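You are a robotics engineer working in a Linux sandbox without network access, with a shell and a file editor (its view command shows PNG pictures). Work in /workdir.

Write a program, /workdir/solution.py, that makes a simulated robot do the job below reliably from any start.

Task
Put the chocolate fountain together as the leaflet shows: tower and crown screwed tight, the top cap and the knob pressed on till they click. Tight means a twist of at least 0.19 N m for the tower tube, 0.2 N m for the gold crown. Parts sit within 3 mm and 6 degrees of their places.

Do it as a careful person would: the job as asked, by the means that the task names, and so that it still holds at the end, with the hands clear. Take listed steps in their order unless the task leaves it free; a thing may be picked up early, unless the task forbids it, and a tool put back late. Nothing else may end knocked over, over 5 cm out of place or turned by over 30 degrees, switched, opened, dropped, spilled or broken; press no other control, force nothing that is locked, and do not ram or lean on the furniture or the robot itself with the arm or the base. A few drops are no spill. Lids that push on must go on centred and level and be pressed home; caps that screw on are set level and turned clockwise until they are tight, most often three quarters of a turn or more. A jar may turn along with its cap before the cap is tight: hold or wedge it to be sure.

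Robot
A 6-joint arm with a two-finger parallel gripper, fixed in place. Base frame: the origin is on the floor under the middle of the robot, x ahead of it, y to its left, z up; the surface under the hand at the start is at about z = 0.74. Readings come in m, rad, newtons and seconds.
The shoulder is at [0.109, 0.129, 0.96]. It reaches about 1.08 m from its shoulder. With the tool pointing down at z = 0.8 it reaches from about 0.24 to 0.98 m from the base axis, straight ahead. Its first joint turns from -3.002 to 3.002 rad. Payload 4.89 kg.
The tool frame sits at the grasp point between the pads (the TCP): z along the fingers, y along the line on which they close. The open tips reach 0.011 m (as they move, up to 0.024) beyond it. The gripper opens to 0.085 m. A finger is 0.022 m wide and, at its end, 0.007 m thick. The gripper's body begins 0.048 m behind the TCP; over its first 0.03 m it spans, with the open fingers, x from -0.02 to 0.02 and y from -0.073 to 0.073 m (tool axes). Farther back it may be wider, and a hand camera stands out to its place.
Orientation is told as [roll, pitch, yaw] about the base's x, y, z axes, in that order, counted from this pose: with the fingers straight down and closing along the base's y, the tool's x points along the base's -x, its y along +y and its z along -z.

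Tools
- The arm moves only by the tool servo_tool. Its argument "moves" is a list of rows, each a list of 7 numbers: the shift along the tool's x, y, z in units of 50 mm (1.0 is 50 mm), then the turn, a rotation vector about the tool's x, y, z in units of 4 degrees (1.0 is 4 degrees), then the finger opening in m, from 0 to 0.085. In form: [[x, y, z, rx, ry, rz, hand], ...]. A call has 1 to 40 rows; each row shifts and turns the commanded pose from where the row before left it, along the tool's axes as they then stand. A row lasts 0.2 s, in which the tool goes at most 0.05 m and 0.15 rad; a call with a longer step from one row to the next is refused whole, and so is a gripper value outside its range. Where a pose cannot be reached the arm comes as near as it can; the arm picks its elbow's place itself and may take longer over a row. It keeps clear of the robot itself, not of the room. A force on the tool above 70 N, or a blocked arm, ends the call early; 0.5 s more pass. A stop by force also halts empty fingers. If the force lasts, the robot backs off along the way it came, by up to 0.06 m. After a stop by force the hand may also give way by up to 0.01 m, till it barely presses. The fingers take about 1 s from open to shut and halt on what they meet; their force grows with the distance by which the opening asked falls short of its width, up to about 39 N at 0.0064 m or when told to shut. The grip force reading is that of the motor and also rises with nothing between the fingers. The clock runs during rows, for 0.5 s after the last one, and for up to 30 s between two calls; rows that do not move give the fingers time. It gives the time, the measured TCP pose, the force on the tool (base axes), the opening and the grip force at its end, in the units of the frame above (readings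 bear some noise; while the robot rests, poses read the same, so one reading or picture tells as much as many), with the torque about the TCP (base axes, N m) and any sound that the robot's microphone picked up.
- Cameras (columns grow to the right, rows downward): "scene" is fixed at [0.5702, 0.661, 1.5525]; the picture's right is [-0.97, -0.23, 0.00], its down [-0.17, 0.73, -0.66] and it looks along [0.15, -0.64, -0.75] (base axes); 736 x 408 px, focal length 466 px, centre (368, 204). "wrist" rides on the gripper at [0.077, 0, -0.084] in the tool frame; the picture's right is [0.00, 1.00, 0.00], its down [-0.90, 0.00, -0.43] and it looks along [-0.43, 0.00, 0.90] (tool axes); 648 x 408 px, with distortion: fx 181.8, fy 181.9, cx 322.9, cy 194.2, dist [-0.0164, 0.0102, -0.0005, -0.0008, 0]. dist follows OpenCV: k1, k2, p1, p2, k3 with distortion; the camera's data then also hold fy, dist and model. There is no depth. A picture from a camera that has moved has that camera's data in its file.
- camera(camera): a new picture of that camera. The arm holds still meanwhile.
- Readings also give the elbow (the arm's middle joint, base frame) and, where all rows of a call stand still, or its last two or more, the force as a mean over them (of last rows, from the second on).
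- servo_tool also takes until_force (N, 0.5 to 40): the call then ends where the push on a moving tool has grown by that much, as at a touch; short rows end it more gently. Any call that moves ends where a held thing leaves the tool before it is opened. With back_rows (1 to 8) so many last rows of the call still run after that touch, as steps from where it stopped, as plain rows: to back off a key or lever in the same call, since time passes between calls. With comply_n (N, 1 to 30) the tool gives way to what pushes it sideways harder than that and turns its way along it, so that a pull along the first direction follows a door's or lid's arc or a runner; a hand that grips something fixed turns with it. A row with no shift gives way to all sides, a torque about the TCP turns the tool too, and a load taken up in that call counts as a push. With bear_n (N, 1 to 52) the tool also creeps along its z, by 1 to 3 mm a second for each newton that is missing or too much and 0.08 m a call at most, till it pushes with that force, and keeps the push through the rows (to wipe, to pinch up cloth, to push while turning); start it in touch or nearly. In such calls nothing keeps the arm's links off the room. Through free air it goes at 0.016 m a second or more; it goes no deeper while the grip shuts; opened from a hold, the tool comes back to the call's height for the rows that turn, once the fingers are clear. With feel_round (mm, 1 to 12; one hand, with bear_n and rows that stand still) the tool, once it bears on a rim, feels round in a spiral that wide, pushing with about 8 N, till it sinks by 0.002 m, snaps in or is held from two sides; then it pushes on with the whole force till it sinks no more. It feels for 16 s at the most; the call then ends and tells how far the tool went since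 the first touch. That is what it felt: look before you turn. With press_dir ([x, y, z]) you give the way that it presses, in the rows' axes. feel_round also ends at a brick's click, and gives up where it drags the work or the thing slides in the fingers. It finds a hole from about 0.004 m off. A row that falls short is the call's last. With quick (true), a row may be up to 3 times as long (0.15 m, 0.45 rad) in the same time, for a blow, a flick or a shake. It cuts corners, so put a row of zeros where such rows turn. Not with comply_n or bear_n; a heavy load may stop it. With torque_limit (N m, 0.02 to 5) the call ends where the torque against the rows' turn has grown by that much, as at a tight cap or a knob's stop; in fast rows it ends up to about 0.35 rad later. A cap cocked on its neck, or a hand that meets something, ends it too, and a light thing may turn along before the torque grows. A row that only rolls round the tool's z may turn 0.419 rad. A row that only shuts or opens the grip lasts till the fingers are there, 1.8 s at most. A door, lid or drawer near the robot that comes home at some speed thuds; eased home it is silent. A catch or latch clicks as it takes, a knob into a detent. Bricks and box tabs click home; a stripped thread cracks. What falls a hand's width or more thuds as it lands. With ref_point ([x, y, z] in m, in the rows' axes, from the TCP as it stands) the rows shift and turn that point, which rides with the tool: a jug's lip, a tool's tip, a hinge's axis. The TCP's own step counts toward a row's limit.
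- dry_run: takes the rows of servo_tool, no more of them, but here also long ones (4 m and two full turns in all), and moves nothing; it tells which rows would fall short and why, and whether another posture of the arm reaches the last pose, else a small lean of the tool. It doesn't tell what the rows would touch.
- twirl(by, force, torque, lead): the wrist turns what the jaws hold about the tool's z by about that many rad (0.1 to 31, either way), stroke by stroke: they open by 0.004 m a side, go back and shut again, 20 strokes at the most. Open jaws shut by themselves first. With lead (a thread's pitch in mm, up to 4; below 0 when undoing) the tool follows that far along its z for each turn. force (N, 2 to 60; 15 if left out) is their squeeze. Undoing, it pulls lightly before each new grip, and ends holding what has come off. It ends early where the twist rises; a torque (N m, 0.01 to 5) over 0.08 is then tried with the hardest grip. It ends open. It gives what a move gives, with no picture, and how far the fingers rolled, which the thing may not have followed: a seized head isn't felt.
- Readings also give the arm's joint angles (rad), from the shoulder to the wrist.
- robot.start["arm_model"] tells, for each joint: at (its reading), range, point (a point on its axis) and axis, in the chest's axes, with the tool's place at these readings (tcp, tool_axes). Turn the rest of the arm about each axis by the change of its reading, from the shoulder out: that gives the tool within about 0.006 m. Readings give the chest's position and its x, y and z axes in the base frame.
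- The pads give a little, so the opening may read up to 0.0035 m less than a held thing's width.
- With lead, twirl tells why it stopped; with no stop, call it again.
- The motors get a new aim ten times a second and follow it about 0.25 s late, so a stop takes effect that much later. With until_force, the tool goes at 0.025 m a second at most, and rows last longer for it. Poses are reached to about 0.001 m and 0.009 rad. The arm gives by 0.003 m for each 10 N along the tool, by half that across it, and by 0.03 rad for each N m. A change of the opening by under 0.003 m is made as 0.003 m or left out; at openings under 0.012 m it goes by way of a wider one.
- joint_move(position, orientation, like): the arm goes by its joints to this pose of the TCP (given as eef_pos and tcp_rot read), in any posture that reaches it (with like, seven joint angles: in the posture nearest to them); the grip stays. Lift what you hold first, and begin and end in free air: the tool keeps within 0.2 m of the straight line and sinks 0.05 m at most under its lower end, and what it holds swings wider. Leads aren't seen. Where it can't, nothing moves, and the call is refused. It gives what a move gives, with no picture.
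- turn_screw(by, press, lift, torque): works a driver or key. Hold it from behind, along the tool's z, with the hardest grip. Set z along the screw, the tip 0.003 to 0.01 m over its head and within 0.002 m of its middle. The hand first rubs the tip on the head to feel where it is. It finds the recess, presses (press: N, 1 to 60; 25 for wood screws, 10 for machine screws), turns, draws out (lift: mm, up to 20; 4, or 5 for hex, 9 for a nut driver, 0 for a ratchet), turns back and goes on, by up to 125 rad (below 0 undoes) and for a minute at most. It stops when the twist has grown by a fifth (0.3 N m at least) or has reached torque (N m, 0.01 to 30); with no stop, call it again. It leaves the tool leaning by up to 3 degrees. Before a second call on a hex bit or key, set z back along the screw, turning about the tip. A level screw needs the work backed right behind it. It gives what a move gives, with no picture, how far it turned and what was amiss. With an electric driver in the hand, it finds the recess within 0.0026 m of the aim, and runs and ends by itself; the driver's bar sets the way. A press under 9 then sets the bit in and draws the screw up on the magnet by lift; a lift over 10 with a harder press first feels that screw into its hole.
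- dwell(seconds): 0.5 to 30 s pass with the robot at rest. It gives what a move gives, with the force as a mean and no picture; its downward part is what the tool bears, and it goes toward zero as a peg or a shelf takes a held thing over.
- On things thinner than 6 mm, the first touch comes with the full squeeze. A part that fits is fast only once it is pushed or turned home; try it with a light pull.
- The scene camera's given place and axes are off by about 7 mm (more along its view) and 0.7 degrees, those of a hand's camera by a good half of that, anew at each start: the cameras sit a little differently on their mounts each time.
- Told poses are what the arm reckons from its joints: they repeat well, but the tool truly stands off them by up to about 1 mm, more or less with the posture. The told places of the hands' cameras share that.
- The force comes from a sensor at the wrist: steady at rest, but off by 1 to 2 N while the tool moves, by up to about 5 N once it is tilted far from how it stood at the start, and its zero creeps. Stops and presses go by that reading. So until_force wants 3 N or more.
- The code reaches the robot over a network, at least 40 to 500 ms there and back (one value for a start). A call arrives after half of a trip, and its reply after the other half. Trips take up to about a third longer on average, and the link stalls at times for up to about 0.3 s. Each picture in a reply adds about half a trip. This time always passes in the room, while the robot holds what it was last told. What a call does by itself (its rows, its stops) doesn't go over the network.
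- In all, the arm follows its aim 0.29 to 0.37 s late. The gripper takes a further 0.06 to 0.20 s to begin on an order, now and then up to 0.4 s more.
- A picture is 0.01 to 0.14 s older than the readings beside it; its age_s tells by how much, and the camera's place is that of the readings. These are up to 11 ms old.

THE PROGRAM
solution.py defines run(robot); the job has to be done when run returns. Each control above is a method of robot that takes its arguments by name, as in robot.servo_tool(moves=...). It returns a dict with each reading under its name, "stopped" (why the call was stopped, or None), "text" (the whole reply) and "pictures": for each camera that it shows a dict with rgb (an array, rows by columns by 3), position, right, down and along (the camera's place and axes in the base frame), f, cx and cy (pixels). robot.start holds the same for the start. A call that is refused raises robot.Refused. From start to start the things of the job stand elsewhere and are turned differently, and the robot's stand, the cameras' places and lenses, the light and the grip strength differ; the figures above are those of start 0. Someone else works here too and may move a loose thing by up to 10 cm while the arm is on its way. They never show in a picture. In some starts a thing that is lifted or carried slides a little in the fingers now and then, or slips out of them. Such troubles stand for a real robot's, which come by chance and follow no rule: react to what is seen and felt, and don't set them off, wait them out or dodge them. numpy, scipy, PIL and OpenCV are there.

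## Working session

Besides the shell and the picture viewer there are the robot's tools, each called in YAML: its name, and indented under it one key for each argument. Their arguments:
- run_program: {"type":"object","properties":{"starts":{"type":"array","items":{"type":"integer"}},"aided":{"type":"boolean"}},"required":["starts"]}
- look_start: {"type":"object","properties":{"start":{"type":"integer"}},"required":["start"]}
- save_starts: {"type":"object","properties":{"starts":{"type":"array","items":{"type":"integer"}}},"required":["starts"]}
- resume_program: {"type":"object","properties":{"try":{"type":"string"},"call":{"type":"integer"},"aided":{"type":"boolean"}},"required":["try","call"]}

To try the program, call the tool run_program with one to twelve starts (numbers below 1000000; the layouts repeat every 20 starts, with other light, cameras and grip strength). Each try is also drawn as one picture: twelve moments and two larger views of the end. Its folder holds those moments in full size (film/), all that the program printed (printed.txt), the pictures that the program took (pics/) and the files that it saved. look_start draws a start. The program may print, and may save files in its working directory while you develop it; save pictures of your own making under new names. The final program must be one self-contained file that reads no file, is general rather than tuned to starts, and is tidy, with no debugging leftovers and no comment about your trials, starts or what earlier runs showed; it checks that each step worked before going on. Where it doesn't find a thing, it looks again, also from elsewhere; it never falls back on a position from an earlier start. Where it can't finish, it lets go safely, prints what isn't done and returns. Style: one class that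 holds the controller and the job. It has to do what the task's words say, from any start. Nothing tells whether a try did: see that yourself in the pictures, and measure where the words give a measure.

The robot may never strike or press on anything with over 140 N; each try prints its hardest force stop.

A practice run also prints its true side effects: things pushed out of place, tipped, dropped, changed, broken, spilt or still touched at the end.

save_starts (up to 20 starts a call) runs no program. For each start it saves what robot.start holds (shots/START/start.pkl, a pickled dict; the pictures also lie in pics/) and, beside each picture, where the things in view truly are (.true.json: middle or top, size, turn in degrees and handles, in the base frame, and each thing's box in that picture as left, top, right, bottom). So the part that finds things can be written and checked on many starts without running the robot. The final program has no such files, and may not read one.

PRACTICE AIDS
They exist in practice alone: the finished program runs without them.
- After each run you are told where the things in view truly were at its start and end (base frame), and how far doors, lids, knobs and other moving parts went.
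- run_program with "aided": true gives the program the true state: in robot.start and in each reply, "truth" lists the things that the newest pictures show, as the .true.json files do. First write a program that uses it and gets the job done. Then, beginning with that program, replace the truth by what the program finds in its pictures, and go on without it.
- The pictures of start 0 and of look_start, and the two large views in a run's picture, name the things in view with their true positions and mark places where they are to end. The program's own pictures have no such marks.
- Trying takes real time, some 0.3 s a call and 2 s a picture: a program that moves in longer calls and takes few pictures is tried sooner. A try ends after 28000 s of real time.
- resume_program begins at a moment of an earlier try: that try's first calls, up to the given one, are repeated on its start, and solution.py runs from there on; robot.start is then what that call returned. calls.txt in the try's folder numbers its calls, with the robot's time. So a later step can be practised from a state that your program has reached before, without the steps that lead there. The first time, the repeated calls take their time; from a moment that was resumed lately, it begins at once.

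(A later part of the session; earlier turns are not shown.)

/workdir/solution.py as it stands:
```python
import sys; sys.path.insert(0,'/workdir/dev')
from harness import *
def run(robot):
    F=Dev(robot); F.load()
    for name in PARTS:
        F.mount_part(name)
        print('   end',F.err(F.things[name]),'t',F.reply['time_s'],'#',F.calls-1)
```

```bash
cd /workdir && wc -l dev/*.py solution.py && sed -n 1,420p dev/fountain.py
```

```text
   12 dev/ed.py
 1122 dev/fountain.py
   40 dev/harness.py
   68 dev/lib.py
    8 dev/mont.py
   67 dev/off.py
   14 dev/see.py
   16 dev/sim.py
    8 dev/truth.py
   83 dev/vis.py
    7 solution.py
 1445 total
"""Puts the chocolate fountain together.

Everything is found by matching wire models to the edges in the pictures. Grasps, views and
routes are chosen from many candidates with a model of the arm and of what stands around.
Lengths are in metres, except in the tables of shapes, which are in millimetres.
"""
from itertools import product
from types import SimpleNamespace as Record

import cv2
import numpy as np
from scipy.spatial.transform import Rotation, Slerp

MM = 0.001
DEG = np.pi / 180
UP = np.array([0.0, 0.0, 1.0])
DOWNWARD = np.diag([-1.0, 1.0, -1.0])
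TABLE = 0.74
OPEN = 0.085
HALF_PAD = 0.011
STANDOFF = 0.05
HOVER = 0.014

ARM_FOOT = np.array([0.06, 0.0])
UPPER_ARM, FOREARM, WRIST_SIDE, WRIST_AHEAD, TOOL = 0.425, 0.392, 0.134, 0.1, 0.242
JOINT_LOW = np.array([-2.9, -1.6, 0.2, -1.1, 0.45, -2.98])
JOINT_HIGH = np.array([2.9, 1.9, 2.7, 4.7, 2.7, 2.98])
LENS = np.array([0.077, 0.0, -0.084])

STANDING = [0.01, 0.01, 0.002, 1e-4, 1e-4, 0.05]
LOOSE = [0.01, 0.01, 0.006, 0.2, 0.2, 0.2]
EDGE_NOISE = 1.0
CELL = 0.5 * MM
APRON = 60 * MM


def unit(v):
    return v / np.maximum(np.linalg.norm(v, axis=-1, keepdims=True), 1e-12)


def turn(vector):
    """Rotation matrices for rotation vectors of any leading shape."""
    vector = np.asarray(vector, float)
    return Rotation.from_rotvec(vector.reshape(-1, 3)).as_matrix().reshape(vector.shape + (3,))


def about(axis, angle):
    return turn(np.multiply.outer(angle, np.eye(3)['xyz'.index(axis)]))


def ramp(value, zero, one):
    return np.clip((value - zero) / (one - zero), 0, 1)


def angle_between(a, b):
    return np.arccos(np.clip(np.sum(unit(a) * unit(b), -1), -1, 1))


def shape(section, half_width=None, rims=(), faint=(), walls=(), lines=(), colour=None, spots=()):
    """A body: its section is turned about z, or drawn out along y by half_width each way.

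    rims are circles (radius, height), walls are chains of (radius, height) that give
    silhouettes, lines are straight edges. The result holds a table of signed distances.
    """
    section = np.array(section, float) * MM
    outlines = [section] if half_width else [section, section * [-1, 1]]
    low = np.min(outlines, (0, 1)) - APRON
    size = np.ceil((np.max(outlines, (0, 1)) + APRON - low) / CELL).astype(int)
    solid = np.zeros(size[::-1], np.uint8)
    for outline in outlines:
        cv2.fillPoly(solid, [np.round((outline - low) / CELL).astype(np.int32)], 1)
    inside = cv2.distanceTransform(solid, cv2.DIST_L2, 5)
    outside = cv2.distanceTransform(1 - solid, cv2.DIST_L2, 5)
    points, tangents, strips = [np.zeros((0, 3))], [np.zeros((0, 3))], [np.zeros((0, 4))]
    for radius, height in (*rims, *faint):
        a = np.linspace(0, 2 * np.pi, int(14 + radius * 0.9), endpoint=False)
        points.append(np.c_[radius * np.cos(a), radius * np.sin(a), height + 0 * a] * MM)
        tangents.append(np.c_[-np.sin(a), np.cos(a), 0 * a])
    for a, b in np.array(lines, float).reshape(-1, 2, 3):
        n = int(np.clip(np.linalg.norm(b - a) / 5, 3, 24))
        points.append((a + np.outer(np.arange(n) + 0.5, b - a) / n) * MM)
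        tangents.append(np.tile(unit(b - a), (n, 1)))
    for chain in walls:
        for a, b in zip(np.array(chain[:-1], float), np.array(chain[1:], float)):
            n = int(np.ceil(np.linalg.norm(b - a) / 5))
            strips.append(np.c_[(a + np.outer(np.arange(n) + 0.5, b - a) / n) * MM, np.tile(unit(b - a), (n, 1))])
    half_width = half_width * MM if half_width else 0.0
    chain = np.vstack([np.linspace(a, b, 1 + int(np.linalg.norm(b - a) / 0.02), endpoint=False)
                       for a, b in zip(section, np.roll(section, -1, 0))])
    skin = np.insert(chain, 1, 0, axis=1)
    if half_width:
        skin = skin + np.linspace(-half_width, half_width, 8)[:, None, None] * [0, 1, 0]
    else:
        skin = skin[skin[:, 0] >= section[:, 0].max() / 3] @ about('z', np.arange(12) * np.pi / 6)
    centre = (np.min(outlines, (0, 1)) + np.max(outlines, (0, 1))) / 2
    return Record(section=section, half_width=half_width, low=low, height=section[:, 1].max(),
                  distances=(outside - np.maximum(inside - 1, 0)) * CELL,
                  middle=np.array([centre[0], 0, centre[1]]),
                  reach=np.hypot(np.linalg.norm(section - centre, axis=1).max(), half_width),
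                  points=np.vstack(points), tangents=np.vstack(tangents), strips=np.vstack(strips),
                  plain=sum(map(len, points[:len(points) - len(faint)])), skin=skin.reshape(-1, 3), colour=colour, spots=np.reshape(spots, (-1, 3)) * MM)


def around(radius, height, count=10):
    return [(radius * np.cos(a), radius * np.sin(a), height) for a in np.arange(count) * 2 * np.pi / count]


def loop(*corners):
    return [(a, b) for a, b in zip(corners, corners[1:] + corners[:1])]


def ring(bore, radius, height, colour):
    return shape([(bore, 0), (radius, 0), (radius, height), (bore, height)],
                 rims=[(bore, height), (radius, height)], faint=[(bore, 0), (radius, 0)],
                 walls=[[(radius, 0), (radius, height)]], colour=colour, spots=around((bore + radius) / 2, height * 0.7))


def tier(radius):
    dome = [(21.7 + (radius - 21.7) * r, h) for r, h in ((1, 1.3), (0.9, 8), (0.66, 15.5), (0.35, 20), (0, 22))]
    return shape(dome + [(21.7, 34), (17.25, 34), (17.25, 14), (19, 11), (radius - 15, 8), (radius - 3, 0), (radius, 0)],
                 rims=[(17.25, 34), (21.7, 34), (radius, 1.3)], faint=[(21.7, 22), (19, 11)],
                 walls=[dome + [(21.7, 34)]], colour='grey', spots=around(*dome[3]))


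def board(length, width):
    x, y = length / 2, width / 2
    return shape([(-x, 0), (x, 0), (x, 8), (-x, 8)], y, lines=loop((-x, -y, 8), (x, -y, 8), (x, y, 8), (-x, y, 8)),
                 colour='blue', spots=list(product((8 - x, 0, x - 8), (8 - y, 0, y - 8), (8,))))


FLIGHT = [(12 * np.sin(2 * np.pi * t), -12 * np.cos(2 * np.pi * t), 17.7 + 21 * t) for t in np.linspace(0, 7, 71)]
SHAPES = {
    'bowl': shape([(0, 0), (72, 0), (72, 50), (95.8, 96), (95.8, 98), (89, 98), (66, 60), (20.85, 60),
                   (20.85, 74), (18.4, 74), (18.4, 62), (0, 62)], rims=[(95.8, 98), (89, 98)]),
    'control box': shape([(-152, 0), (-60, 0), (-60, 32), (-152, 32)], 32,
                         lines=loop((-92, -32, 32), (-152, -32, 32), (-152, 32, 32), (-92, 32, 32))[:3],
                         colour='black', spots=list(product((-144, -132, -120), (-24, -12, 12, 24), (32,)))),
    'leaflet': shape([(0, 0), (193, 0), (145, 263), (142, 265)], 210,
                     lines=loop((0, -210, 1), (142, -210, 265), (142, 210, 265), (0, 210, 1)), colour='white',
                     spots=[(142 * k, y, 265 * k) for k in (0.04, 0.35, 0.65, 0.96) for y in (-200, -100, 0, 100, 200)]),
    'tier board': board(240, 220),
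    'peg board': board(220, 200),
    'peg': shape([(0, 0), (13, 0), (13, 16), (0, 16)]),
    'auger': shape([(0, 0), (11.8, 0), (11.8, 165), (4, 166), (3, 178), (0, 178)], rims=[(11.7, 0), (11.7, 16.5)],
                   lines=list(zip(FLIGHT, FLIGHT[1:])), walls=[[(11.7, 0), (11.7, 16.5)], [(3.8, 166), (3.4, 176)]],
                   colour='grey', spots=[(0, 0, h) for h in range(8, 170, 16)]),
    'tube': shape([(13.25, 0), (17, 0), (17, 54), (20.3, 54), (20.3, 58), (17, 58), (17, 169), (15, 172), (13.25, 172)],
                  rims=[(16.8, 169.5), (20.3, 54), (20.3, 58), (16.8, 0.3)], faint=[(13.25, 172), (13.25, 0)],
                  walls=[[(16.9, 0), (16.9, 54)], [(16.9, 58), (16.9, 169)]],
                  colour='grey', spots=[(0, 0, h) for h in range(6, 172, 16)]),
    'guard': ring(21.7, 25.1, 26, None),
    'spacer': ring(17.45, 20.7, 22, 'black'),
    'large tier': tier(65.75),
    'middle tier': tier(53.8),
    'small tier': tier(42.1),
    'crown': shape([(17.5, 0), (22.3, 0), (22.3, 22), (25.9, 22), (25.9, 26), (13.8, 26), (13.8, 16), (17.5, 16)],
                   rims=[(25.9, 26), (13.8, 26)], faint=[(22.3, 0), (13.8, 16)], walls=[[(22.3, 0), (22.3, 22)]],
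                   colour='gold', spots=around(20, 24)),
    'cap': shape([(0, 0), (12, 0), (12, 7), (18.2, 7), (18.2, 9.5), (7.6, 9.5), (7.6, 25.5), (0, 25.5)],
                 rims=[(18.2, 9.2)], faint=[(7.6, 25.3), (10.25, 9.5)], walls=[[(7.6, 10), (7.6, 25)]],
                 colour='white', spots=around(14.5, 10) + around(3, 26, 3)),
    'knob': shape([(0, 0), (13.8, 0), (13.8, 14.5), (11.5, 18.5), (0, 18.5)], rims=[(11.5, 18.5), (13.8, 0)],
                  faint=[(13.8, 14.5)], walls=[[(13.8, 0), (13.8, 14.5)]], colour='red', spots=around(8, 12)),
}


def part(kind, radius, grips, seat, caught, mouth, sure):
    """How a part is handled.

    It is pinched at that radius, with the pads' lowest edge at one of the heights in grips. Over the
    base's foot, it first meets its place at the height mouth, has entered at caught and ends at seat.
    A fit that scores sure or more is believed.
    """
    return Record(kind=kind, width=2 * radius * MM, grips=np.array(grips) * MM, seat=seat * MM,
                  caught=(caught - seat) * MM, mouth=mouth * MM, sure=sure)


PARTS = {
    'auger': part('auger', 12, [135], 62, 68, 78, 0.22),
    'tube': part('tube', 17, range(65, 138, 12), 68, 90, 240, 0.2),
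    'guard': part('guard', 25, [6], 62, 67, 240, 0.35),
    'large tier': part('large tier', 21.7, [24], 106, 208, 240, 0.22),
    'lower spacer': part('spacer', 20.7, [6], 140, 222, 240, 0.3),
    'middle tier': part('middle tier', 21.7, [24], 148, 208, 240, 0.22),
    'upper spacer': part('spacer', 20.7, [6], 182, 222, 240, 0.3),
    'small tier': part('small tier', 21.7, [24], 190, 208, 240, 0.22),
    'crown': part('crown', 25.9, [11], 224, 234, 240, 0.18),
    'cap': part('cap', 7.6, [12], 243, 253, 250, 0.2),
    'knob': part('knob', 13.8, [5], 33, 50, 46, 0.25),
}
RINGS = list(PARTS)[2:8]
PEGS = {'auger': ('tier board', [0.06, -0.075, 0.008]), 'tube': ('peg board', [0.06, 0.063, 0.008])}
SIDES = about('z', np.arange(48) * 7.5 * DEG)
POKES = np.array([(0, 0, 0)] + around(1.6, 0, 6) + around(3.2, 0, 12) + around(4.8, 0, 16))[:, :2] * MM


def thing(kind, pos, rot=np.eye(3)):
    return Record(kind=kind, shape=SHAPES[kind], pos=np.array(pos, float), rot=np.array(rot, float))


def middle(body):
    return body.pos + body.rot @ body.shape.middle


def distance(body, points):
    """Signed distances from points to a thing."""
    form, local = body.shape, (points - body.pos) @ body.rot
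    across = local[..., 0] if form.half_width else np.hypot(local[..., 0], local[..., 1])
    u, v = (across - form.low[0]) / CELL, (local[..., 2] - form.low[1]) / CELL
    rows, columns = form.distances.shape
    column, row = np.clip(u + 0.5, 0, columns - 1).astype(int), np.clip(v + 0.5, 0, rows - 1).astype(int)
    flat, beyond = form.distances[row, column], np.hypot(u - column, v - row) * CELL
    flat = np.where(beyond > CELL, np.hypot(flat, beyond), flat)
    if not form.half_width:
        return flat
    side = np.abs(local[..., 1]) - form.half_width
    return np.where((flat > 0) & (side > 0), np.hypot(flat, side), np.maximum(flat, side))


def upright(rot):
    """The nearest turn at which a thing's axis points up."""
    return turn(unit(np.cross(rot[:, 2], UP)) * angle_between(rot[:, 2], UP)) @ rot


def heading(rot):
    return np.arctan2(rot[1, 0], rot[0, 0])


def finger_tip(opening):
    """How far the finger tips reach beyond the TCP."""
    return np.sqrt(0.0571 ** 2 - (opening / 2 - 0.0049) ** 2) - 0.032


def hand_balls(opening):
    """Balls (x, y, z, radius) that cover the hand, in the tool frame."""
    half, tip = opening / 2 / MM, finger_tip(opening) / MM
    swing = np.arcsin(37.6 / 57.1) - np.arcsin((half - 4.9) / 57.1)
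    knuckle = np.array([30.6, -83]) + 31.8 * np.array([np.cos(swing - 0.13), np.sin(swing - 0.13)])
    joint, inner = np.array([half + 25.7, tip - 51]), np.array([half + 7.8, tip - 44.6])
    side = [(x, half + 3.5, tip - z, 3.5) for x in (-7.5, 0, 7.5) for z in (3.5, 9, 15, 21, 27, 33)]
    side += [(x, half + y, tip, 0) for x in (-11, 11) for y in (1, 6)]
    side += [(x, half + 7, tip - z, radius) for x in (-5, 5) for z, radius in ((20, 5), (31, 6))]
    for a, b, xs, radius, n in ((inner, joint, (-7, 7), 8, 3), (joint, knuckle, (-7, 7), 8, 5),
                                (knuckle, (30.6, -83), (0,), 10, 3), (inner, (12.7, -76.6), (-13, 0, 13), 7, 6)):
        side += [(x, y, z, radius) for x in xs for y, z in np.linspace(a, b, n)]
    side += [(x, 14, -64, 16) for x in (-4, 4)] + [(0, 12, -94, 30), (-43, 7, -95, 13), (-43, 7, -110, 13)]
    side += [(-55, 17, -84, 0)]
    side = np.array(side, float)
    middle = [(0, 0, -64, 17), (0, 0, -125, 40), (0, 0, -150, 40), (0, 0, -175, 42), (0, 0, -205, 46),
              (55, 0, -116, 12), (84, 0, -98, 23)]
    return np.vstack([side, side * [1, -1, 1, 1], middle]) * MM


class Unfinished(Exception):
    """A step of the job can't be done."""


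class Fountain:
    """Controller and job."""

    def __init__(self, robot):
        self.robot = robot
        self.shoulder = np.append(ARM_FOOT, robot.start['chest position'][2])
        self.opening = OPEN
        self.mount = np.zeros(6)
        self.balance = np.ones(3)
        self.table = TABLE
        self.floor = TABLE + 0.19
        self.things = {}
        self.held = None
        self.read(robot.start)

    # ------------------------------------------------------------------ arm model

    def forward(self, q):
        """TCP places and axes, and balls that cover the arm, for joint angles (..., 6)."""
        q = np.asarray(q, float)
        angles = np.moveaxis(q, -1, 0)[..., None]
        out = np.cos(angles[0]) * [1, 0, 0] + np.sin(angles[0]) * [0, 1, 0]
        left = np.cross(UP, out)

        def along(a):
            return np.sin(a) * out + np.cos(a) * UP

        pitch = angles[1] + angles[2] - angles[3]
        ahead = along(pitch + np.pi / 2)
        z = np.cos(angles[4]) * left - np.sin(angles[4]) * along(pitch)
        x = -np.cos(angles[5]) * ahead - np.sin(angles[5]) * np.cross(z, ahead)
        elbow = self.shoulder + UPPER_ARM * along(angles[1])
        wrist = elbow + FOREARM * along(angles[1] + angles[2])
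        second = wrist + WRIST_SIDE * left
        third = second + WRIST_AHEAD * ahead
        balls = [(elbow + (self.shoulder - elbow) * k / 8 + 0.138 * left, 0.062) for k in range(5)]
        balls += [(elbow + (wrist - elbow) * k / 12 + 0.007 * left, 0.062 if k < 3 else 0.047) for k in range(13)]
        balls += [(wrist + k * left, 0.048) for k in (-0.02, 0.04, 0.08)] + [(elbow + 0.07 * left, 0.065)]
        balls += [(second + k * ahead, 0.048) for k in (-0.025, 0.015, 0.055)]
        balls += [(third + k * z, 0.048) for k in (-0.025, 0.01)]
        return Record(pos=third + TOOL * z, rot=np.stack([x, np.cross(z, x), z], -1),
                      centres=np.stack([b[0] for b in balls], -2), radii=np.array([b[1] for b in balls]))

    def inverse(self, pos, rot):
        """Joint angles in the elbow-up posture for TCP poses; NaN where there are none."""
        z = rot[..., 2]
        third = pos - TOOL * z - self.shoulder
        with np.errstate(invalid='ignore'):
            q1 = np.arctan2(third[..., 1], third[..., 0]) - np.arcsin(WRIST_SIDE / np.hypot(third[..., 0], third[..., 1]))
            out = np.stack([np.cos(q1), np.sin(q1), 0 * q1], -1)
            q5 = np.arccos(np.clip(np.sum(z * np.cross(UP, out), -1), -1, 1))
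            pitch = np.arctan2(-np.sum(z * out, -1), -z[..., 2] + 0 * q1)
            ahead = np.cos(pitch)[..., None] * out - np.sin(pitch)[..., None] * UP
            wrist = third - WRIST_AHEAD * ahead
            a, b = np.sum(wrist * out, -1), wrist[..., 2]
            q3 = np.arccos((a * a + b * b - UPPER_ARM ** 2 - FOREARM ** 2) / (2 * UPPER_ARM * FOREARM))
        q2 = np.arctan2(a, b) - np.arctan2(FOREARM * np.sin(q3), UPPER_ARM + FOREARM * np.cos(q3))
        q6 = np.arctan2(-np.sum(rot[..., 0] * np.cross(z, ahead), -1), -np.sum(rot[..., 0] * ahead, -1))
        return np.stack([q1, q2, q3, q2 + q3 - pitch, q5, q6], -1)

    @staticmethod
    def allowed(q):
        pitch = q[..., 1] + q[..., 2] - q[..., 3]
        return np.all((q > JOINT_LOW) & (q < JOINT_HIGH), -1) & (pitch > -2.1) & (pitch < 1.1)

    def gaps(self, q, balls, skip=()):
        """The least gap, up to 5 cm, between the robot and its surroundings in each posture."""
        arm = self.forward(np.reshape(q, (-1, 6)))
        centres = np.concatenate([arm.pos[:, None] + balls[:, :3] @ arm.rot.transpose(0, 2, 1), arm.centres], 1)
        radii = np.concatenate([balls[:, 3], arm.radii])
        bottoms = centres[..., 2] - radii
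        least = np.minimum(bottoms.min(1) - self.floor, 0.05)
        for name, body in self.things.items():
            if name in skip:
                continue
            top = middle(body)[2] + (0.01 if 'board' in name else body.shape.reach)
            posture, ball = np.nonzero(bottoms < top + 0.05)
            near = np.linalg.norm(centres[posture, ball] - middle(body), axis=1) < body.shape.reach + radii[ball] + 0.05
            posture, ball = posture[near], ball[near]
            np.minimum.at(least, posture, distance(body, centres[posture, ball]) - radii[ball])
        return least.reshape(np.shape(q)[:-1])

    def room(self, pos, rot, balls, skip=()):
        """The gaps at TCP poses; -1 where the arm can't take the pose."""
        q = self.inverse(pos, np.broadcast_to(rot, pos.shape + (3,)))
        gaps, possible = np.full(q.shape[:-1], -1.0), self.allowed(q)
        if possible.any():
            gaps[possible] = self.gaps(q[possible], balls, skip)
        return gaps

    def moving_balls(self, opening=None):
        """Balls on the hand and on what it holds, in the tool frame."""
        balls = hand_balls(self.width if self.held else self.opening if opening is None else opening)
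        if not self.held:
            return balls
        points = self.held.shape.skin
        return np.vstack([balls, np.c_[self.held.pos + points @ self.held.rot.T, np.full(len(points), 0.002)]])

    # ------------------------------------------------------------------ motion

    def read(self, reply):
        self.reply = reply
        self.pos = np.array(reply['eef_pos'], float)
        self.rot = Rotation.from_euler('xyz', reply['tcp_rot']).as_matrix() @ DOWNWARD
        self.joints = np.delete(np.array(reply['joint angles'], float), 2)
        self.width = float(reply['gripper_width'])
        self.force = np.array(reply['contact_force'], float)
        self.torque = np.array(reply['torque'], float)

    def send(self, rows, **options):
        """Runs rows (shift, turn) at the present opening; tells whether all of them ran."""
        moves = [[*map(float, row[:3] / 0.05), *map(float, row[3:] / (4 * DEG)), float(self.opening)] for row in rows]
        self.read(self.robot.servo_tool(moves=moves, **options))
        return not self.reply['stopped']

    def follow(self, pos, rot, step=0.045, swing=0.14, **options):
        """Leads the TCP from where it is through the given poses, easing in and out."""
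        pos = np.vstack([self.pos, pos])
        rot = Rotation.from_matrix(np.vstack([self.rot[None], np.reshape(rot, (-1, 3, 3))]))
        effort = np.maximum(np.linalg.norm(np.diff(pos, axis=0), axis=1) / step, (rot[:-1].inv() * rot[1:]).magnitude() / swing)
        marks = np.append(0, np.cumsum(effort + 1e-6))
        count = int(np.ceil(marks[-1] + (1 if marks[-1] > 0.5 else 0)))
        shares = np.ones(count)
        shares[[0, -1]] = 0.5
        stops = np.minimum(np.append(0, np.cumsum(shares)) / shares.sum(), 1) * marks[-1]
        places = np.stack([np.interp(stops, marks, c) for c in pos.T], 1)
        axes = Slerp(marks, rot)(stops)
        rows = np.c_[axes[:-1].inv().apply(np.diff(places, axis=0)), (axes[:-1].inv() * axes[1:]).as_rotvec()]
        return all(self.send(rows[i:i + 40], **options) for i in range(0, len(rows), 40))

    def move(self, pos, rot=None, **options):
        """A straight move; tells whether it ran to its end."""
        return self.follow([pos], [self.rot if rot is None else rot], **options)

    def settle(self, pos, rot):
        """Trims the pose until it is the wanted one."""
        for _ in range(3):
            if np.linalg.norm(pos - self.pos) < 0.0005 and Rotation.from_matrix(self.rot.T @ rot).magnitude() < 0.006:
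                break
            self.move(pos, rot)

    def route(self, start, goal, balls):
        """Postures that lead from start to goal clear of everything, or None."""
        rise = np.array([0, -1, 0, -1, 0, 0])
        fold = np.array([0, -1, 1.3, 0.3, 0, 0])
        detours = [np.zeros(6)] + [way * size for size in (0.08, 0.18, 0.32, 0.5) for way in (rise, rise + fold / 2)]
        plans = sorted(([start, start + a, goal + b, goal] for a, b in product(detours, repeat=2)),
                       key=lambda plan: np.abs(np.diff(plan, axis=0))[:, :3].sum())
        ends = self.gaps(np.array([start, goal]), balls)
        for margin in (0.03, 0.012):
            for plan in plans:
                legs = [np.linspace(a, b, 1 + int(np.ceil(np.abs(b - a) @ [50, 45, 35, 16, 16, 8])))[1:] for a, b in zip(plan, plan[1:])]
                path = np.vstack([start] + legs)
                if len(path) < 2 or not self.allowed(path[len(legs[0]) + 1:]).all():
                    continue
                way = np.linalg.norm(self.forward(path).pos[:, None] - self.forward(path[[0, -1]]).pos, axis=2)
                needed = np.minimum(margin, (ends - 0.002 + 0.15 * way).min(1))
                if (self.gaps(path[::4], balls) >= needed[::4]).all() and (self.gaps(path, balls) >= needed).all():
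                    return path
        return None

    def travel(self, goal):
        """Goes to a posture round all that is in the way; tells whether it got there."""
```

```bash
cd /workdir && sed -n 420,800p dev/fountain.py
```

```text
        """Goes to a posture round all that is in the way; tells whether it got there."""
        if np.abs(goal - self.joints).max() < 0.01:
            return True
        path = self.route(self.joints, goal, self.moving_balls())
        if path is None:
            return False
        poses = self.forward(path[1:])
        return self.follow(poses.pos, poses.rot) and np.linalg.norm(self.pos - poses.pos[-1]) < 0.01

    def grip(self, opening):
        self.opening = float(np.clip(opening, 0, OPEN))
        self.send(np.zeros((1, 6)))

    # ------------------------------------------------------------------ pictures

    def view(self, picture, on_hand):
        """A picture without distortion, with its camera's data and its edges."""
        lens = np.array([[picture['f'], 0, picture['cx']], [0, picture.get('fy', picture['f']), picture['cy']], [0, 0, 1]])
        rgb = np.array(picture['rgb'], np.float32)
        free = np.pad(np.ones((rgb.shape[0] - 2, rgb.shape[1] - 2), np.uint8), 1)
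        if 'dist' in picture:
            maps = cv2.initUndistortRectifyMap(lens, np.array(picture['dist'], float), None, lens, rgb.shape[1::-1], cv2.CV_32FC1)
            rgb = cv2.remap(rgb, *maps, cv2.INTER_CUBIC, borderMode=cv2.BORDER_REPLICATE)
            free = cv2.remap(free, *maps, cv2.INTER_NEAREST)
            free[[0, -1]] = free[:, [0, -1]] = 0
        axes = np.array([picture['right'], picture['down'], picture['along']], float).T
        seen = Record(lens=lens, told_pos=np.array(picture['position'], float), on_hand=on_hand,
                      told_rot=Rotation.from_matrix(axes).as_matrix(), free=free, blurred={})
        if on_hand:
            balls = hand_balls(min(self.width, OPEN))
            eye, facing = self.eye(seen)
            local = (self.pos + balls[:, :3] @ self.rot.T - eye) @ facing
            for (x, y, z), radius in zip(local, balls[:, 3] + 0.0015):
                if z > radius + 0.015:
                    centre = (lens @ [x / z, y / z, 1])[:2]
                    cv2.circle(seen.free, tuple(map(int, centre.round())), int(lens[0, 0] * radius * np.hypot(z, np.hypot(x, y) / 2) / z ** 2), 0, -1)
        seen.free = cv2.erode(seen.free, np.ones((5, 5), np.uint8))
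        seen.rgb = cv2.GaussianBlur(rgb, (0, 0), 0.6) * (160 / np.percentile(rgb[::4, ::4][seen.free[::4, ::4] > 0], 75))
        slope = cv2.Sobel(seen.rgb, -1, 1, 0) / 8 + 1j * cv2.Sobel(seen.rgb, -1, 0, 1) / 8
        doubled = (slope ** 2).sum(2)
        strength = np.abs(doubled)
        seen.edges = (doubled / (strength + 40) * seen.free).astype(np.complex64)
        return seen

    def look(self, camera='wrist'):
        reply = self.robot.camera(camera=camera)
        if 'eef_pos' in reply:
            self.read(reply)
        return self.view(reply['pictures'][camera], camera == 'wrist')

    def eye(self, seen):
        """The camera's place and axes, corrected for how it sits on its mount."""
        if not seen.on_hand:
            return seen.told_pos, seen.told_rot
        return seen.told_pos + seen.told_rot @ self.mount[:3], seen.told_rot @ turn(self.mount[3:])

    def project(self, seen, points, tangents=None):
        """Pixels of points as complex numbers, whether they are in sight, and their edges' normals."""
        eye, facing = self.eye(seen)
        local = (points - eye) @ facing
        depth = np.maximum(local[..., 2], 1e-3)
        x, y = local[..., 0] / depth, local[..., 1] / depth
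        pixels = x * seen.lens[0, 0] + seen.lens[0, 2] + 1j * (y * seen.lens[1, 1] + seen.lens[1, 2])
        visible = (self.pick(seen.free, pixels) > 0) & (depth > 0.02)
        if tangents is None:
            return pixels, visible
        t = tangents @ facing
        normals = (t[..., 1] - y * t[..., 2]) - 1j * (t[..., 0] - x * t[..., 2])
        return pixels, visible, normals / np.maximum(np.abs(normals), 1e-9)

    @staticmethod
    def pick(image, pixels):
        rows, columns = image.shape[:2]
        return image[np.clip(pixels.imag + 0.5, 0, rows - 1).astype(int), np.clip(pixels.real + 0.5, 0, columns - 1).astype(int)]

    def outline(self, body, seen):
        """Points and tangents of the edges that a thing turns to a camera."""
        form, eye = body.shape, self.eye(seen)[0]
        local = (eye - body.pos) @ body.rot
        r, h, dr, dh = form.strips.T
        cosine = (r + dr * (local[2] - h) / dh) / max(np.hypot(local[0], local[1]), 1e-6)
        r, h, dr, dh = np.tile(form.strips[np.abs(cosine) < 0.98], (2, 1)).T
        half = np.arccos(cosine[np.abs(cosine) < 0.98])
        a = np.arctan2(local[1], local[0]) + np.append(half, -half)
        points = body.pos + np.vstack([form.points, np.c_[r * np.cos(a), r * np.sin(a), h]]) @ body.rot.T
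        tangents = np.vstack([form.tangents, np.c_[dr * np.cos(a), dr * np.sin(a), dh]]) @ body.rot.T
        if form.half_width:
            return points, tangents
        sight = points[:, None] + unit(eye - points)[:, None] * np.arange(0.002, 2 * form.reach, 0.002)[:, None]
        shown = distance(body, sight).min(1) > -0.0007
        return points[shown], tangents[shown]

    def agreement(self, seen, points, tangents, blur=0.0):
        """How well the picture's edges agree with model edges, and which of these are in sight."""
        if blur and blur not in seen.blurred:
            parts = np.dstack([seen.edges.real, seen.edges.imag])
            seen.blurred[blur] = cv2.GaussianBlur(parts, (0, 0), blur).view(np.complex64)[..., 0]
        edges = seen.blurred.get(blur, seen.edges)
        pixels, visible, normals = self.project(seen, points, tangents)
        return (self.pick(edges, pixels) * normals.conj() ** 2).real * visible, visible

    def score(self, body, views):
        """The share of a thing's outline that the pictures bear out."""
        found = [self.agreement(seen, *self.outline(body, seen)) for seen in views]
        return sum(f[0].sum() for f in found) / (sum(f[1].sum() for f in found) + 10)

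    def likeness(self, body, views):
        """How much the pictures show of a thing, by outline and colour."""
        return body.score * self.colouring(body.shape, views, body.pos[None], body.rot[None])[0]

    def tint(self, seen, pixels, colour):
        """How much the pixels have of a colour, from 0 to 1."""
        red, green, blue = np.moveaxis(self.pick(seen.rgb, pixels) * (self.balance if seen.on_hand else 1) + 8, -1, 0)
        light, warmth, yellow = (red + green + blue) / 3 - 8, (red - blue) / (red + blue), (green - blue) / (green + blue)
        if colour == 'red':
            return ramp((red - green) / (red + green) - np.maximum(yellow, 0), 0.06, 0.15)
        if colour == 'gold':
            return ramp(yellow, 0.15, 0.3)
        if colour == 'blue':
            return ramp(warmth, -0.04, -0.12)
        if colour == 'black':
            return ramp(light, 110, 60)
        grey = ramp(np.abs(warmth - 0.01), 0.11, 0.05)
        return grey * ramp(light, 90, 130) if colour == 'white' else grey

    def colouring(self, form, views, pos, rot):
        """How well the pictures show a thing's colour at many poses, from 0.2 to 1."""
        if not form.colour:
            return np.ones(len(pos))
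        spots, total, count, best = pos[:, None] + form.spots @ np.swapaxes(rot, -1, -2), 0, 0, 0
        for seen in views:
            pixels, visible = self.project(seen, spots)
            tinted = (self.tint(seen, pixels, form.colour) * visible).sum(1)
            total, count, best = total + tinted, count + visible.sum(1), np.maximum(best, tinted)
        return 0.2 + 0.5 * total / np.maximum(count, len(form.spots)) + 0.3 * best / len(form.spots)

    def sweep(self, kind, views, pos, rot, blur):
        """Scores many poses of a thing at once, by its plainest edges and its colour."""
        if len(pos) > 4000:
            return np.concatenate([self.sweep(kind, views, pos[i:i + 4000], rot[i:i + 4000], blur) for i in range(0, len(pos), 4000)])
        form, total, count = SHAPES[kind], 0, 0
        chosen = np.linspace(0, form.plain - 1, min(form.plain, 48 if len(form.strips) < 20 else 24)).astype(int)
        points = pos[:, None] + form.points[chosen] @ np.swapaxes(rot, -1, -2)
        tangents = form.tangents[chosen] @ np.swapaxes(rot, -1, -2)
        radii, heights = form.strips[form.strips[:, 3] > 0.95][1::3, :2].T[..., None]
        for seen in views:
            axis = rot[:, None, :, 2]
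            side = unit(np.cross(axis, self.eye(seen)[0] - pos[:, None]))
            walls = np.hstack([pos[:, None] + heights * axis + way * radii * side for way in (-1, 1)])
            agreed, visible = self.agreement(seen, np.hstack([points, walls]), np.hstack([tangents, axis + 0 * walls]), blur)
            total, count = total + agreed.sum(1), count + visible.sum(1)
        return total / np.maximum(count, 0.9 * agreed.shape[1] * min(len(views), 2)) * self.colouring(form, views, pos, rot)

    def matches(self, body, seen, reach):
        """Edges found within reach pixels of a thing's outline: points, planes, misses and weights."""
        points, tangents = self.outline(body, seen)
        pixels, visible, normals = self.project(seen, points, tangents)
        points, pixels, normals = points[visible], pixels[visible], normals[visible]
        if not len(points):
            return points, points, np.zeros(0), np.zeros(0)
        offsets = np.linspace(-1, 1, 2 * int(np.ceil(reach * 2 + 2)) + 1) * np.ceil(reach * 2 + 2) / 2
        across = pixels[:, None] + normals[:, None] * offsets
        profile = sum(cv2.remap(seen.rgb, p.real.astype(np.float32), p.imag.astype(np.float32), cv2.INTER_CUBIC)
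                      for p in (across + k * 1j * normals[:, None] for k in (-0.7, 0.7))) / 2
        slope = np.linalg.norm(profile[:, 2:] - profile[:, :-2], axis=2)
        peaks = (slope[:, 1:-1] >= slope[:, :-2]) & (slope[:, 1:-1] >= slope[:, 2:])
        merit = peaks * np.sqrt(slope[:, 1:-1]) * np.exp(-(offsets[2:-2] / reach) ** 2)
        best, each = merit.argmax(1) + 1, np.arange(len(points))
        before, peak, after = slope[each, best - 1], slope[each, best], slope[each, best + 1]
        misses = offsets[best + 1] + 0.25 * np.clip((before - after) / np.minimum(before - 2 * peak + after, -1e-6), -1, 1)
        aligned = (self.pick(seen.edges, pixels + normals * misses) * normals.conj() ** 2).real
        weights = (merit.max(1) > 0) * np.clip((peak - 3) / 20, 0, 1) * np.clip(aligned * 2, 0, 1)
        eye, facing = self.eye(seen)
        local = (points - eye) @ facing
        slant = -(normals.real * local[:, 0] + normals.imag * local[:, 1]) / local[:, 2]
        planes = np.c_[normals.real, normals.imag, slant] * (seen.lens[0, 0] / local[:, 2:]) @ facing.T
        return points, planes, misses, weights

    def adjust(self, bodies, views, spread, reaches, frame=np.eye(3), calibrate=False):
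        """Moves things till their outlines lie on the pictures' edges.

        spread tells how far their places and turns may be off along the axes of frame. With
        calibrate, the hand camera's seat on its mount is fitted along with them.
        """
        stiffness = np.diag(1 / np.square(np.append(np.tile(spread, len(bodies)), [0.005] * 3 + [0.01] * 3 if calibrate else [])))
        moved = np.append(np.zeros(6 * len(bodies)), self.mount if calibrate else [])
        for reach in reaches:
            pivots, found = [middle(body) for body in bodies], []
            for (k, body), seen in product(enumerate(bodies), views):
                points, planes, misses, weights = self.matches(body, seen, reach)
                slopes = np.zeros((len(points), len(moved)))
                slopes[:, 6 * k:6 * k + 6] = np.c_[planes @ frame, np.cross(points - pivots[k], planes) @ frame]
                if calibrate:
                    eye, facing = self.eye(seen)
                    slopes[:, -6:] = -np.c_[planes @ facing, np.cross(points - eye, planes) @ facing]
                found.append((slopes, misses, weights))
            slopes, misses, weights = map(np.concatenate, zip(*found))
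            change = np.zeros(len(moved))
            for scale in (reach, reach / 2, reach / 3, reach / 3):
                weighted = slopes.T * (weights / (1 + ((misses - slopes @ change) / scale) ** 2) / EDGE_NOISE ** 2)
                change = np.linalg.solve(weighted @ slopes + stiffness, weighted @ misses - stiffness @ moved)
            moved += change
            for body, pivot, step in zip(bodies, pivots, change.reshape(-1, 6)):
                twist = turn(frame @ step[3:])
                body.pos, body.rot = pivot + frame @ step[:3] + twist @ (body.pos - pivot), twist @ body.rot
            if calibrate:
                self.mount = moved[-6:].copy()

    def fit(self, guess, views, spread, reaches=(3, 2, 1.5, 1.2, 1.2), frame=np.eye(3)):
        """A fitted copy of a thing, with its score."""
        body = thing(guess.kind, guess.pos, guess.rot)
        self.adjust([body], views, spread, reaches, frame)
        body.score = self.score(body, views)
        return body

    # ------------------------------------------------------------------ finding the base and the leaflet

    def best_upright(self, kind, views, places, yaws, blur, spread, tries=4):
        """The best fit of an upright thing among the given places and turns."""
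        pos, yaw = np.broadcast_arrays(places, np.asarray(yaws, float)[..., None])
        pos, yaw = pos.reshape(-1, 3), yaw.reshape(-1, 3)[:, 0]
        scores = self.sweep(kind, views, pos, about('z', yaw), blur)
        fits = []
        for _ in range(tries):
            best = scores.argmax()
            fits.append(self.fit(thing(kind, pos[best], about('z', yaw[best])), views, spread, (2 * blur + 2, 2 * blur + 2, blur + 2, 3, 2, 1.5)))
            scores[(np.linalg.norm(pos - pos[best], axis=1) < 0.025) & (np.abs(yaw - yaw[best]) < 0.2)] = -1
        return max(fits, key=lambda body: self.likeness(body, views))

    def grid(self, centre, half, pitch, rot=np.eye(3)):
        """Places on the table within a rectangle."""
        x, y = np.meshgrid(*(np.arange(-size, size + 1e-9, pitch) for size in half))
        return [centre[0], centre[1], self.table] + np.c_[x.ravel(), y.ravel(), np.zeros(x.size)] @ rot.T

    def spot_bowl(self, seen):
        places = self.grid(self.shoulder, (1.1, 1.1), 0.006)
        span = np.linalg.norm(places[:, :2] - ARM_FOOT, axis=1)
        places = places[(span > 0.3) & (span < 1.05) & self.project(seen, places + 0.098 * UP)[1]]
        if not len(places):
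            return None
        return self.best_upright('bowl', [seen], places, 0.0, 1.5, [0.02, 0.02, 0.02, 0.02, 0.02, 1e-3])

    def spot_board(self, kind, side, views):
        box = self.things['control box']
        places = self.grid(box.pos + box.rot @ [0, 0.25 * side, 0], (0.1, 0.1), 0.008)
        yaws = np.arctan2(box.rot[1, 0], box.rot[0, 0]) + np.arange(-42, 43, 3) * DEG
        return self.best_upright(kind, views, places[:, None], yaws, 3, [0.02, 0.02, 1e-4, 1e-4, 1e-4, 0.1], 2)

    def spot_leaflet(self, views):
        yaws = np.arange(0, 360, 4) * DEG
        offsets = self.grid((0.22, 0), (0.09, 0.17), 0.012)
        places = self.things['bowl'].pos * [1, 1, 0] + offsets @ about('z', -yaws)
        return self.best_upright('leaflet', views, places, yaws[:, None], 3, [0.03, 0.03, 0.01, 0.02, 0.02, 0.1], 8)

    def spot_box(self, views):
        return self.best_upright('control box', self.without(views, [self.things['bowl']]), self.things['bowl'].pos, np.arange(0, 360, 2) * DEG, 1,
                                 [0.003, 0.003, 1e-4, 1e-4, 1e-4, 0.05])

    def peer(self, target, span, earlier=(), liked=None, skip=()):
        """Takes the hand camera to about span from a point and returns its view, or None.

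        It looks from above if it can, and from another side than the earlier views did.
        liked is the tool's preferred turn.
        """
        rot = about('z', np.arange(0, 360, 15) * DEG)[:, None] @ DOWNWARD @ about('y', np.array([0, 15, 30, 45, 60, -20]) * DEG)
        rot = np.vstack([rot.reshape(-1, 3, 3), self.rot[None]] + ([] if liked is None else [liked[None]]))
        rays = np.array([(-np.tan(e * DEG), np.tan(s * DEG), 1) for e in (12, 24) for s in (0, -22, 22)])
        rays = np.vstack([unit(rays) * size for size in (1, 1.2, 1.5)])
        rot, rays = np.repeat(rot, len(rays), 0), np.tile(rays, (len(rot), 1))
        back = -np.einsum('nij,nj->ni', rot, rays) * span
        q = self.inverse(target + back - rot @ LENS, rot)
        cost = np.square(np.maximum(angle_between(back, UP) - 0.3, 0) / 0.35) + 4 * (np.linalg.norm(rays, axis=1) - 1)
        cost += 0.5 * np.abs(rays[:, 1]) + np.abs(q - self.joints) @ [0.5, 0.5, 0.5, 0.5, 0.5, 0.4]
        if liked is not None:
            cost += 6 * Rotation.from_matrix(liked.T @ rot).magnitude()
        for seen in earlier:
            cost += np.square(np.maximum(0.7 - angle_between(back, self.eye(seen)[0] - target), 0) / 0.25)
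        order = np.flatnonzero(self.allowed(q))
        balls = self.moving_balls()
        for batch in np.array_split(order[np.argsort(cost[order])], len(order) // 60 + 1):
            sight = target + back[batch, None] * np.linspace(0.15, 1, 30)[:, None]
            clear = self.gaps(q[batch], balls) > 0.015
            for name, body in self.things.items():
                if name not in skip:
                    clear &= distance(body, sight).min(1, initial=1) > 0.006
            for k in batch[clear][:3]:
                if self.travel(q[k]):
                    return self.look()
        return None

    def calibrate(self):
        """Measures the bowl from all round, and with it how the hand camera sits."""
        bowl, views = self.things['bowl'], []
        facing = about('z', np.arctan2(*(bowl.pos[1::-1] - ARM_FOOT[::-1])))
        for yaw, lean in ((0, 35), (-80, 0), (0, -20), (80, 0), (150, 0)):
            seen = self.peer(bowl.pos + 0.098 * UP, 0.23, liked=facing @ about('z', yaw * DEG) @ DOWNWARD @ about('y', lean * DEG))
            views += [seen] if seen else []
        self.solve_mount(views)
        return views

    def solve_mount(self, views):
        places = self.grid(self.things['bowl'].pos, (0.12, 0.12), 0.004)
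        equations, values = [np.diag([0, 0, 0.5, 0.2, 0.2, 0.2, 0.1, 0.1, 0.1])], [np.eye(9)[2] * 0.5 * (TABLE + 0.098)]
        for seen in views:
            spread = [0.02, 0.02, 0.02, 0.01, 0.01, 1e-4]
            bowl = self.best_upright('bowl', [seen], places, 0.0, 2, spread, 1)
            near = self.grid(bowl.pos, (0.012, 0.012), 0.0015) + np.arange(-0.018, 0.02, 0.003)[:, None, None] * UP
            bowl = self.best_upright('bowl', [seen], near, 0.0, 0, spread, 1)
            if bowl.score > 0.6:
                centre = bowl.pos + 0.098 * bowl.rot[:, 2]
                equations.append(np.c_[np.eye(3), -seen.told_rot, np.cross(centre - seen.told_pos, seen.told_rot.T).T])
                values.append(centre)
        if len(values) < 4:
            raise Unfinished('the bowl was not seen well enough')
        solution = np.linalg.lstsq(np.vstack(equations), np.concatenate(values), rcond=None)[0]
        self.mount = solution[3:]
        self.things['bowl'] = thing('bowl', solution[:3] - 0.098 * UP)
        self.adjust([self.things['bowl']], views, STANDING, (2, 1.5, 1.2, 1.2), calibrate=True)
        basin = self.things['bowl'].pos + np.array(around(78, 80, 24)) * MM
        steel = np.median(np.vstack([self.pick(seen.rgb, self.project(seen, basin)[0]) for seen in views]), 0)
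        self.balance = steel.mean() / steel * [1.02, 1, 0.98]

    def without(self, views, bodies):
        """Copies of views in which the given things are blanked out."""
        copies = []
        for seen in views:
            free, (eye, facing) = seen.free.copy(), self.eye(seen)
            for body in bodies:
                points = body.pos + body.shape.skin @ body.rot.T
                pixels = self.project(seen, points[(points - eye) @ facing[:, 2] > 0.02])[0]
                if len(pixels) > 2:
                    hull = cv2.convexHull(np.c_[pixels.real, pixels.imag].round().astype(np.int32))
                    cv2.fillConvexPoly(free, hull, 0)
            copies.append(Record(**{**vars(seen), 'free': free}))
        return copies

    def overview(self):
        """Views of the table on both sides of the base."""
        box = self.things['control box']
        spots = [(-0.06, 0.16), (-0.06, 0.33), (0.1, 0.33), (0.1, 0.16), (0.1, -0.15), (0.1, -0.32), (-0.06, -0.32), (-0.06, -0.15)]
        views = [self.peer(box.pos + box.rot @ [x, y, 0.02], 0.3, skip=self.things.keys() - {'leaflet'}) for x, y in spots]
        return [seen for seen in views if seen]

    # ------------------------------------------------------------------ finding the parts

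    def nearest(self, views, point, count):
        """The views that show a point largest."""
        views = [seen for seen in views if self.project(seen, point[None])[1][0]]
        return sorted(views, key=lambda seen: np.linalg.norm(self.eye(seen)[0] - point) / seen.lens[0, 0])[:count]

    def busy(self, views, places, share):
        """The given share of the places round which the pictures have the most edges."""
        total = count = 0
        for seen in views:
            pixels, visible = self.project(seen, places + 0.025 * UP)
            blur = 0.012 * seen.lens[0, 0] / (self.eye(seen)[0][2] - self.table)
            total = total + self.pick(cv2.GaussianBlur(np.abs(seen.edges), (0, 0), blur), pixels) * visible
            count = count + visible
        return places[np.argsort(-total / (count + 0.5))[:int(share * len(places))]]

    def afloat(self, body):
        """How far a loose part is from touching what would bear it, or how deep it is in it."""
        points = body.pos + body.shape.skin @ body.rot.T
        fixed = [self.things[name] for name in ('bowl', 'control box', 'tier board', 'peg board')]
        return abs(min(points[:, 2].min() - self.table, *(distance(other, points).min() for other in fixed)))

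    def refine(self, guess, views, lean):
        """A loose part's best pose near a guess, leaning from it by up to lean."""
        form, views = guess.shape, self.nearest(views, middle(guess), 6)
        if not views:
            return Record(**vars(guess), score=0.0)
        long = form.height > 0.1
        pivot = np.array([0, 0, form.height * (0.5 if long else 0.8)])
        leans = [(0, 0, 0)] + sum((around(lean * k / 4, 0, 4 * k + 2) for k in range(1, 5)), [])
        shifts = np.array(list(product((-3, 0, 3), (-3, 0, 3), (-6, -3, 0, 3, 6)))) * MM
        rot = np.tile(guess.rot @ turn(leans), (len(shifts), 1, 1))
        pos = guess.pos + guess.rot @ pivot + np.repeat(shifts, len(leans), 0) - rot @ pivot
        scores = self.sweep(guess.kind, views, pos, rot, 1).reshape(len(shifts), -1)
        starts = {scores[:, 0].argmax() * len(leans), *np.argsort(-scores, axis=None)[:12 if long else 1:3]}
        fits = [self.fit(thing(guess.kind, pos[k], rot[k]), views, LOOSE, (2.5, 2, 1.5, 1.2)) for k in starts]
        return max(fits, key=lambda body: body.score * (1 - 0.25 * ramp(self.afloat(body), 0.0015, 0.006)))
```

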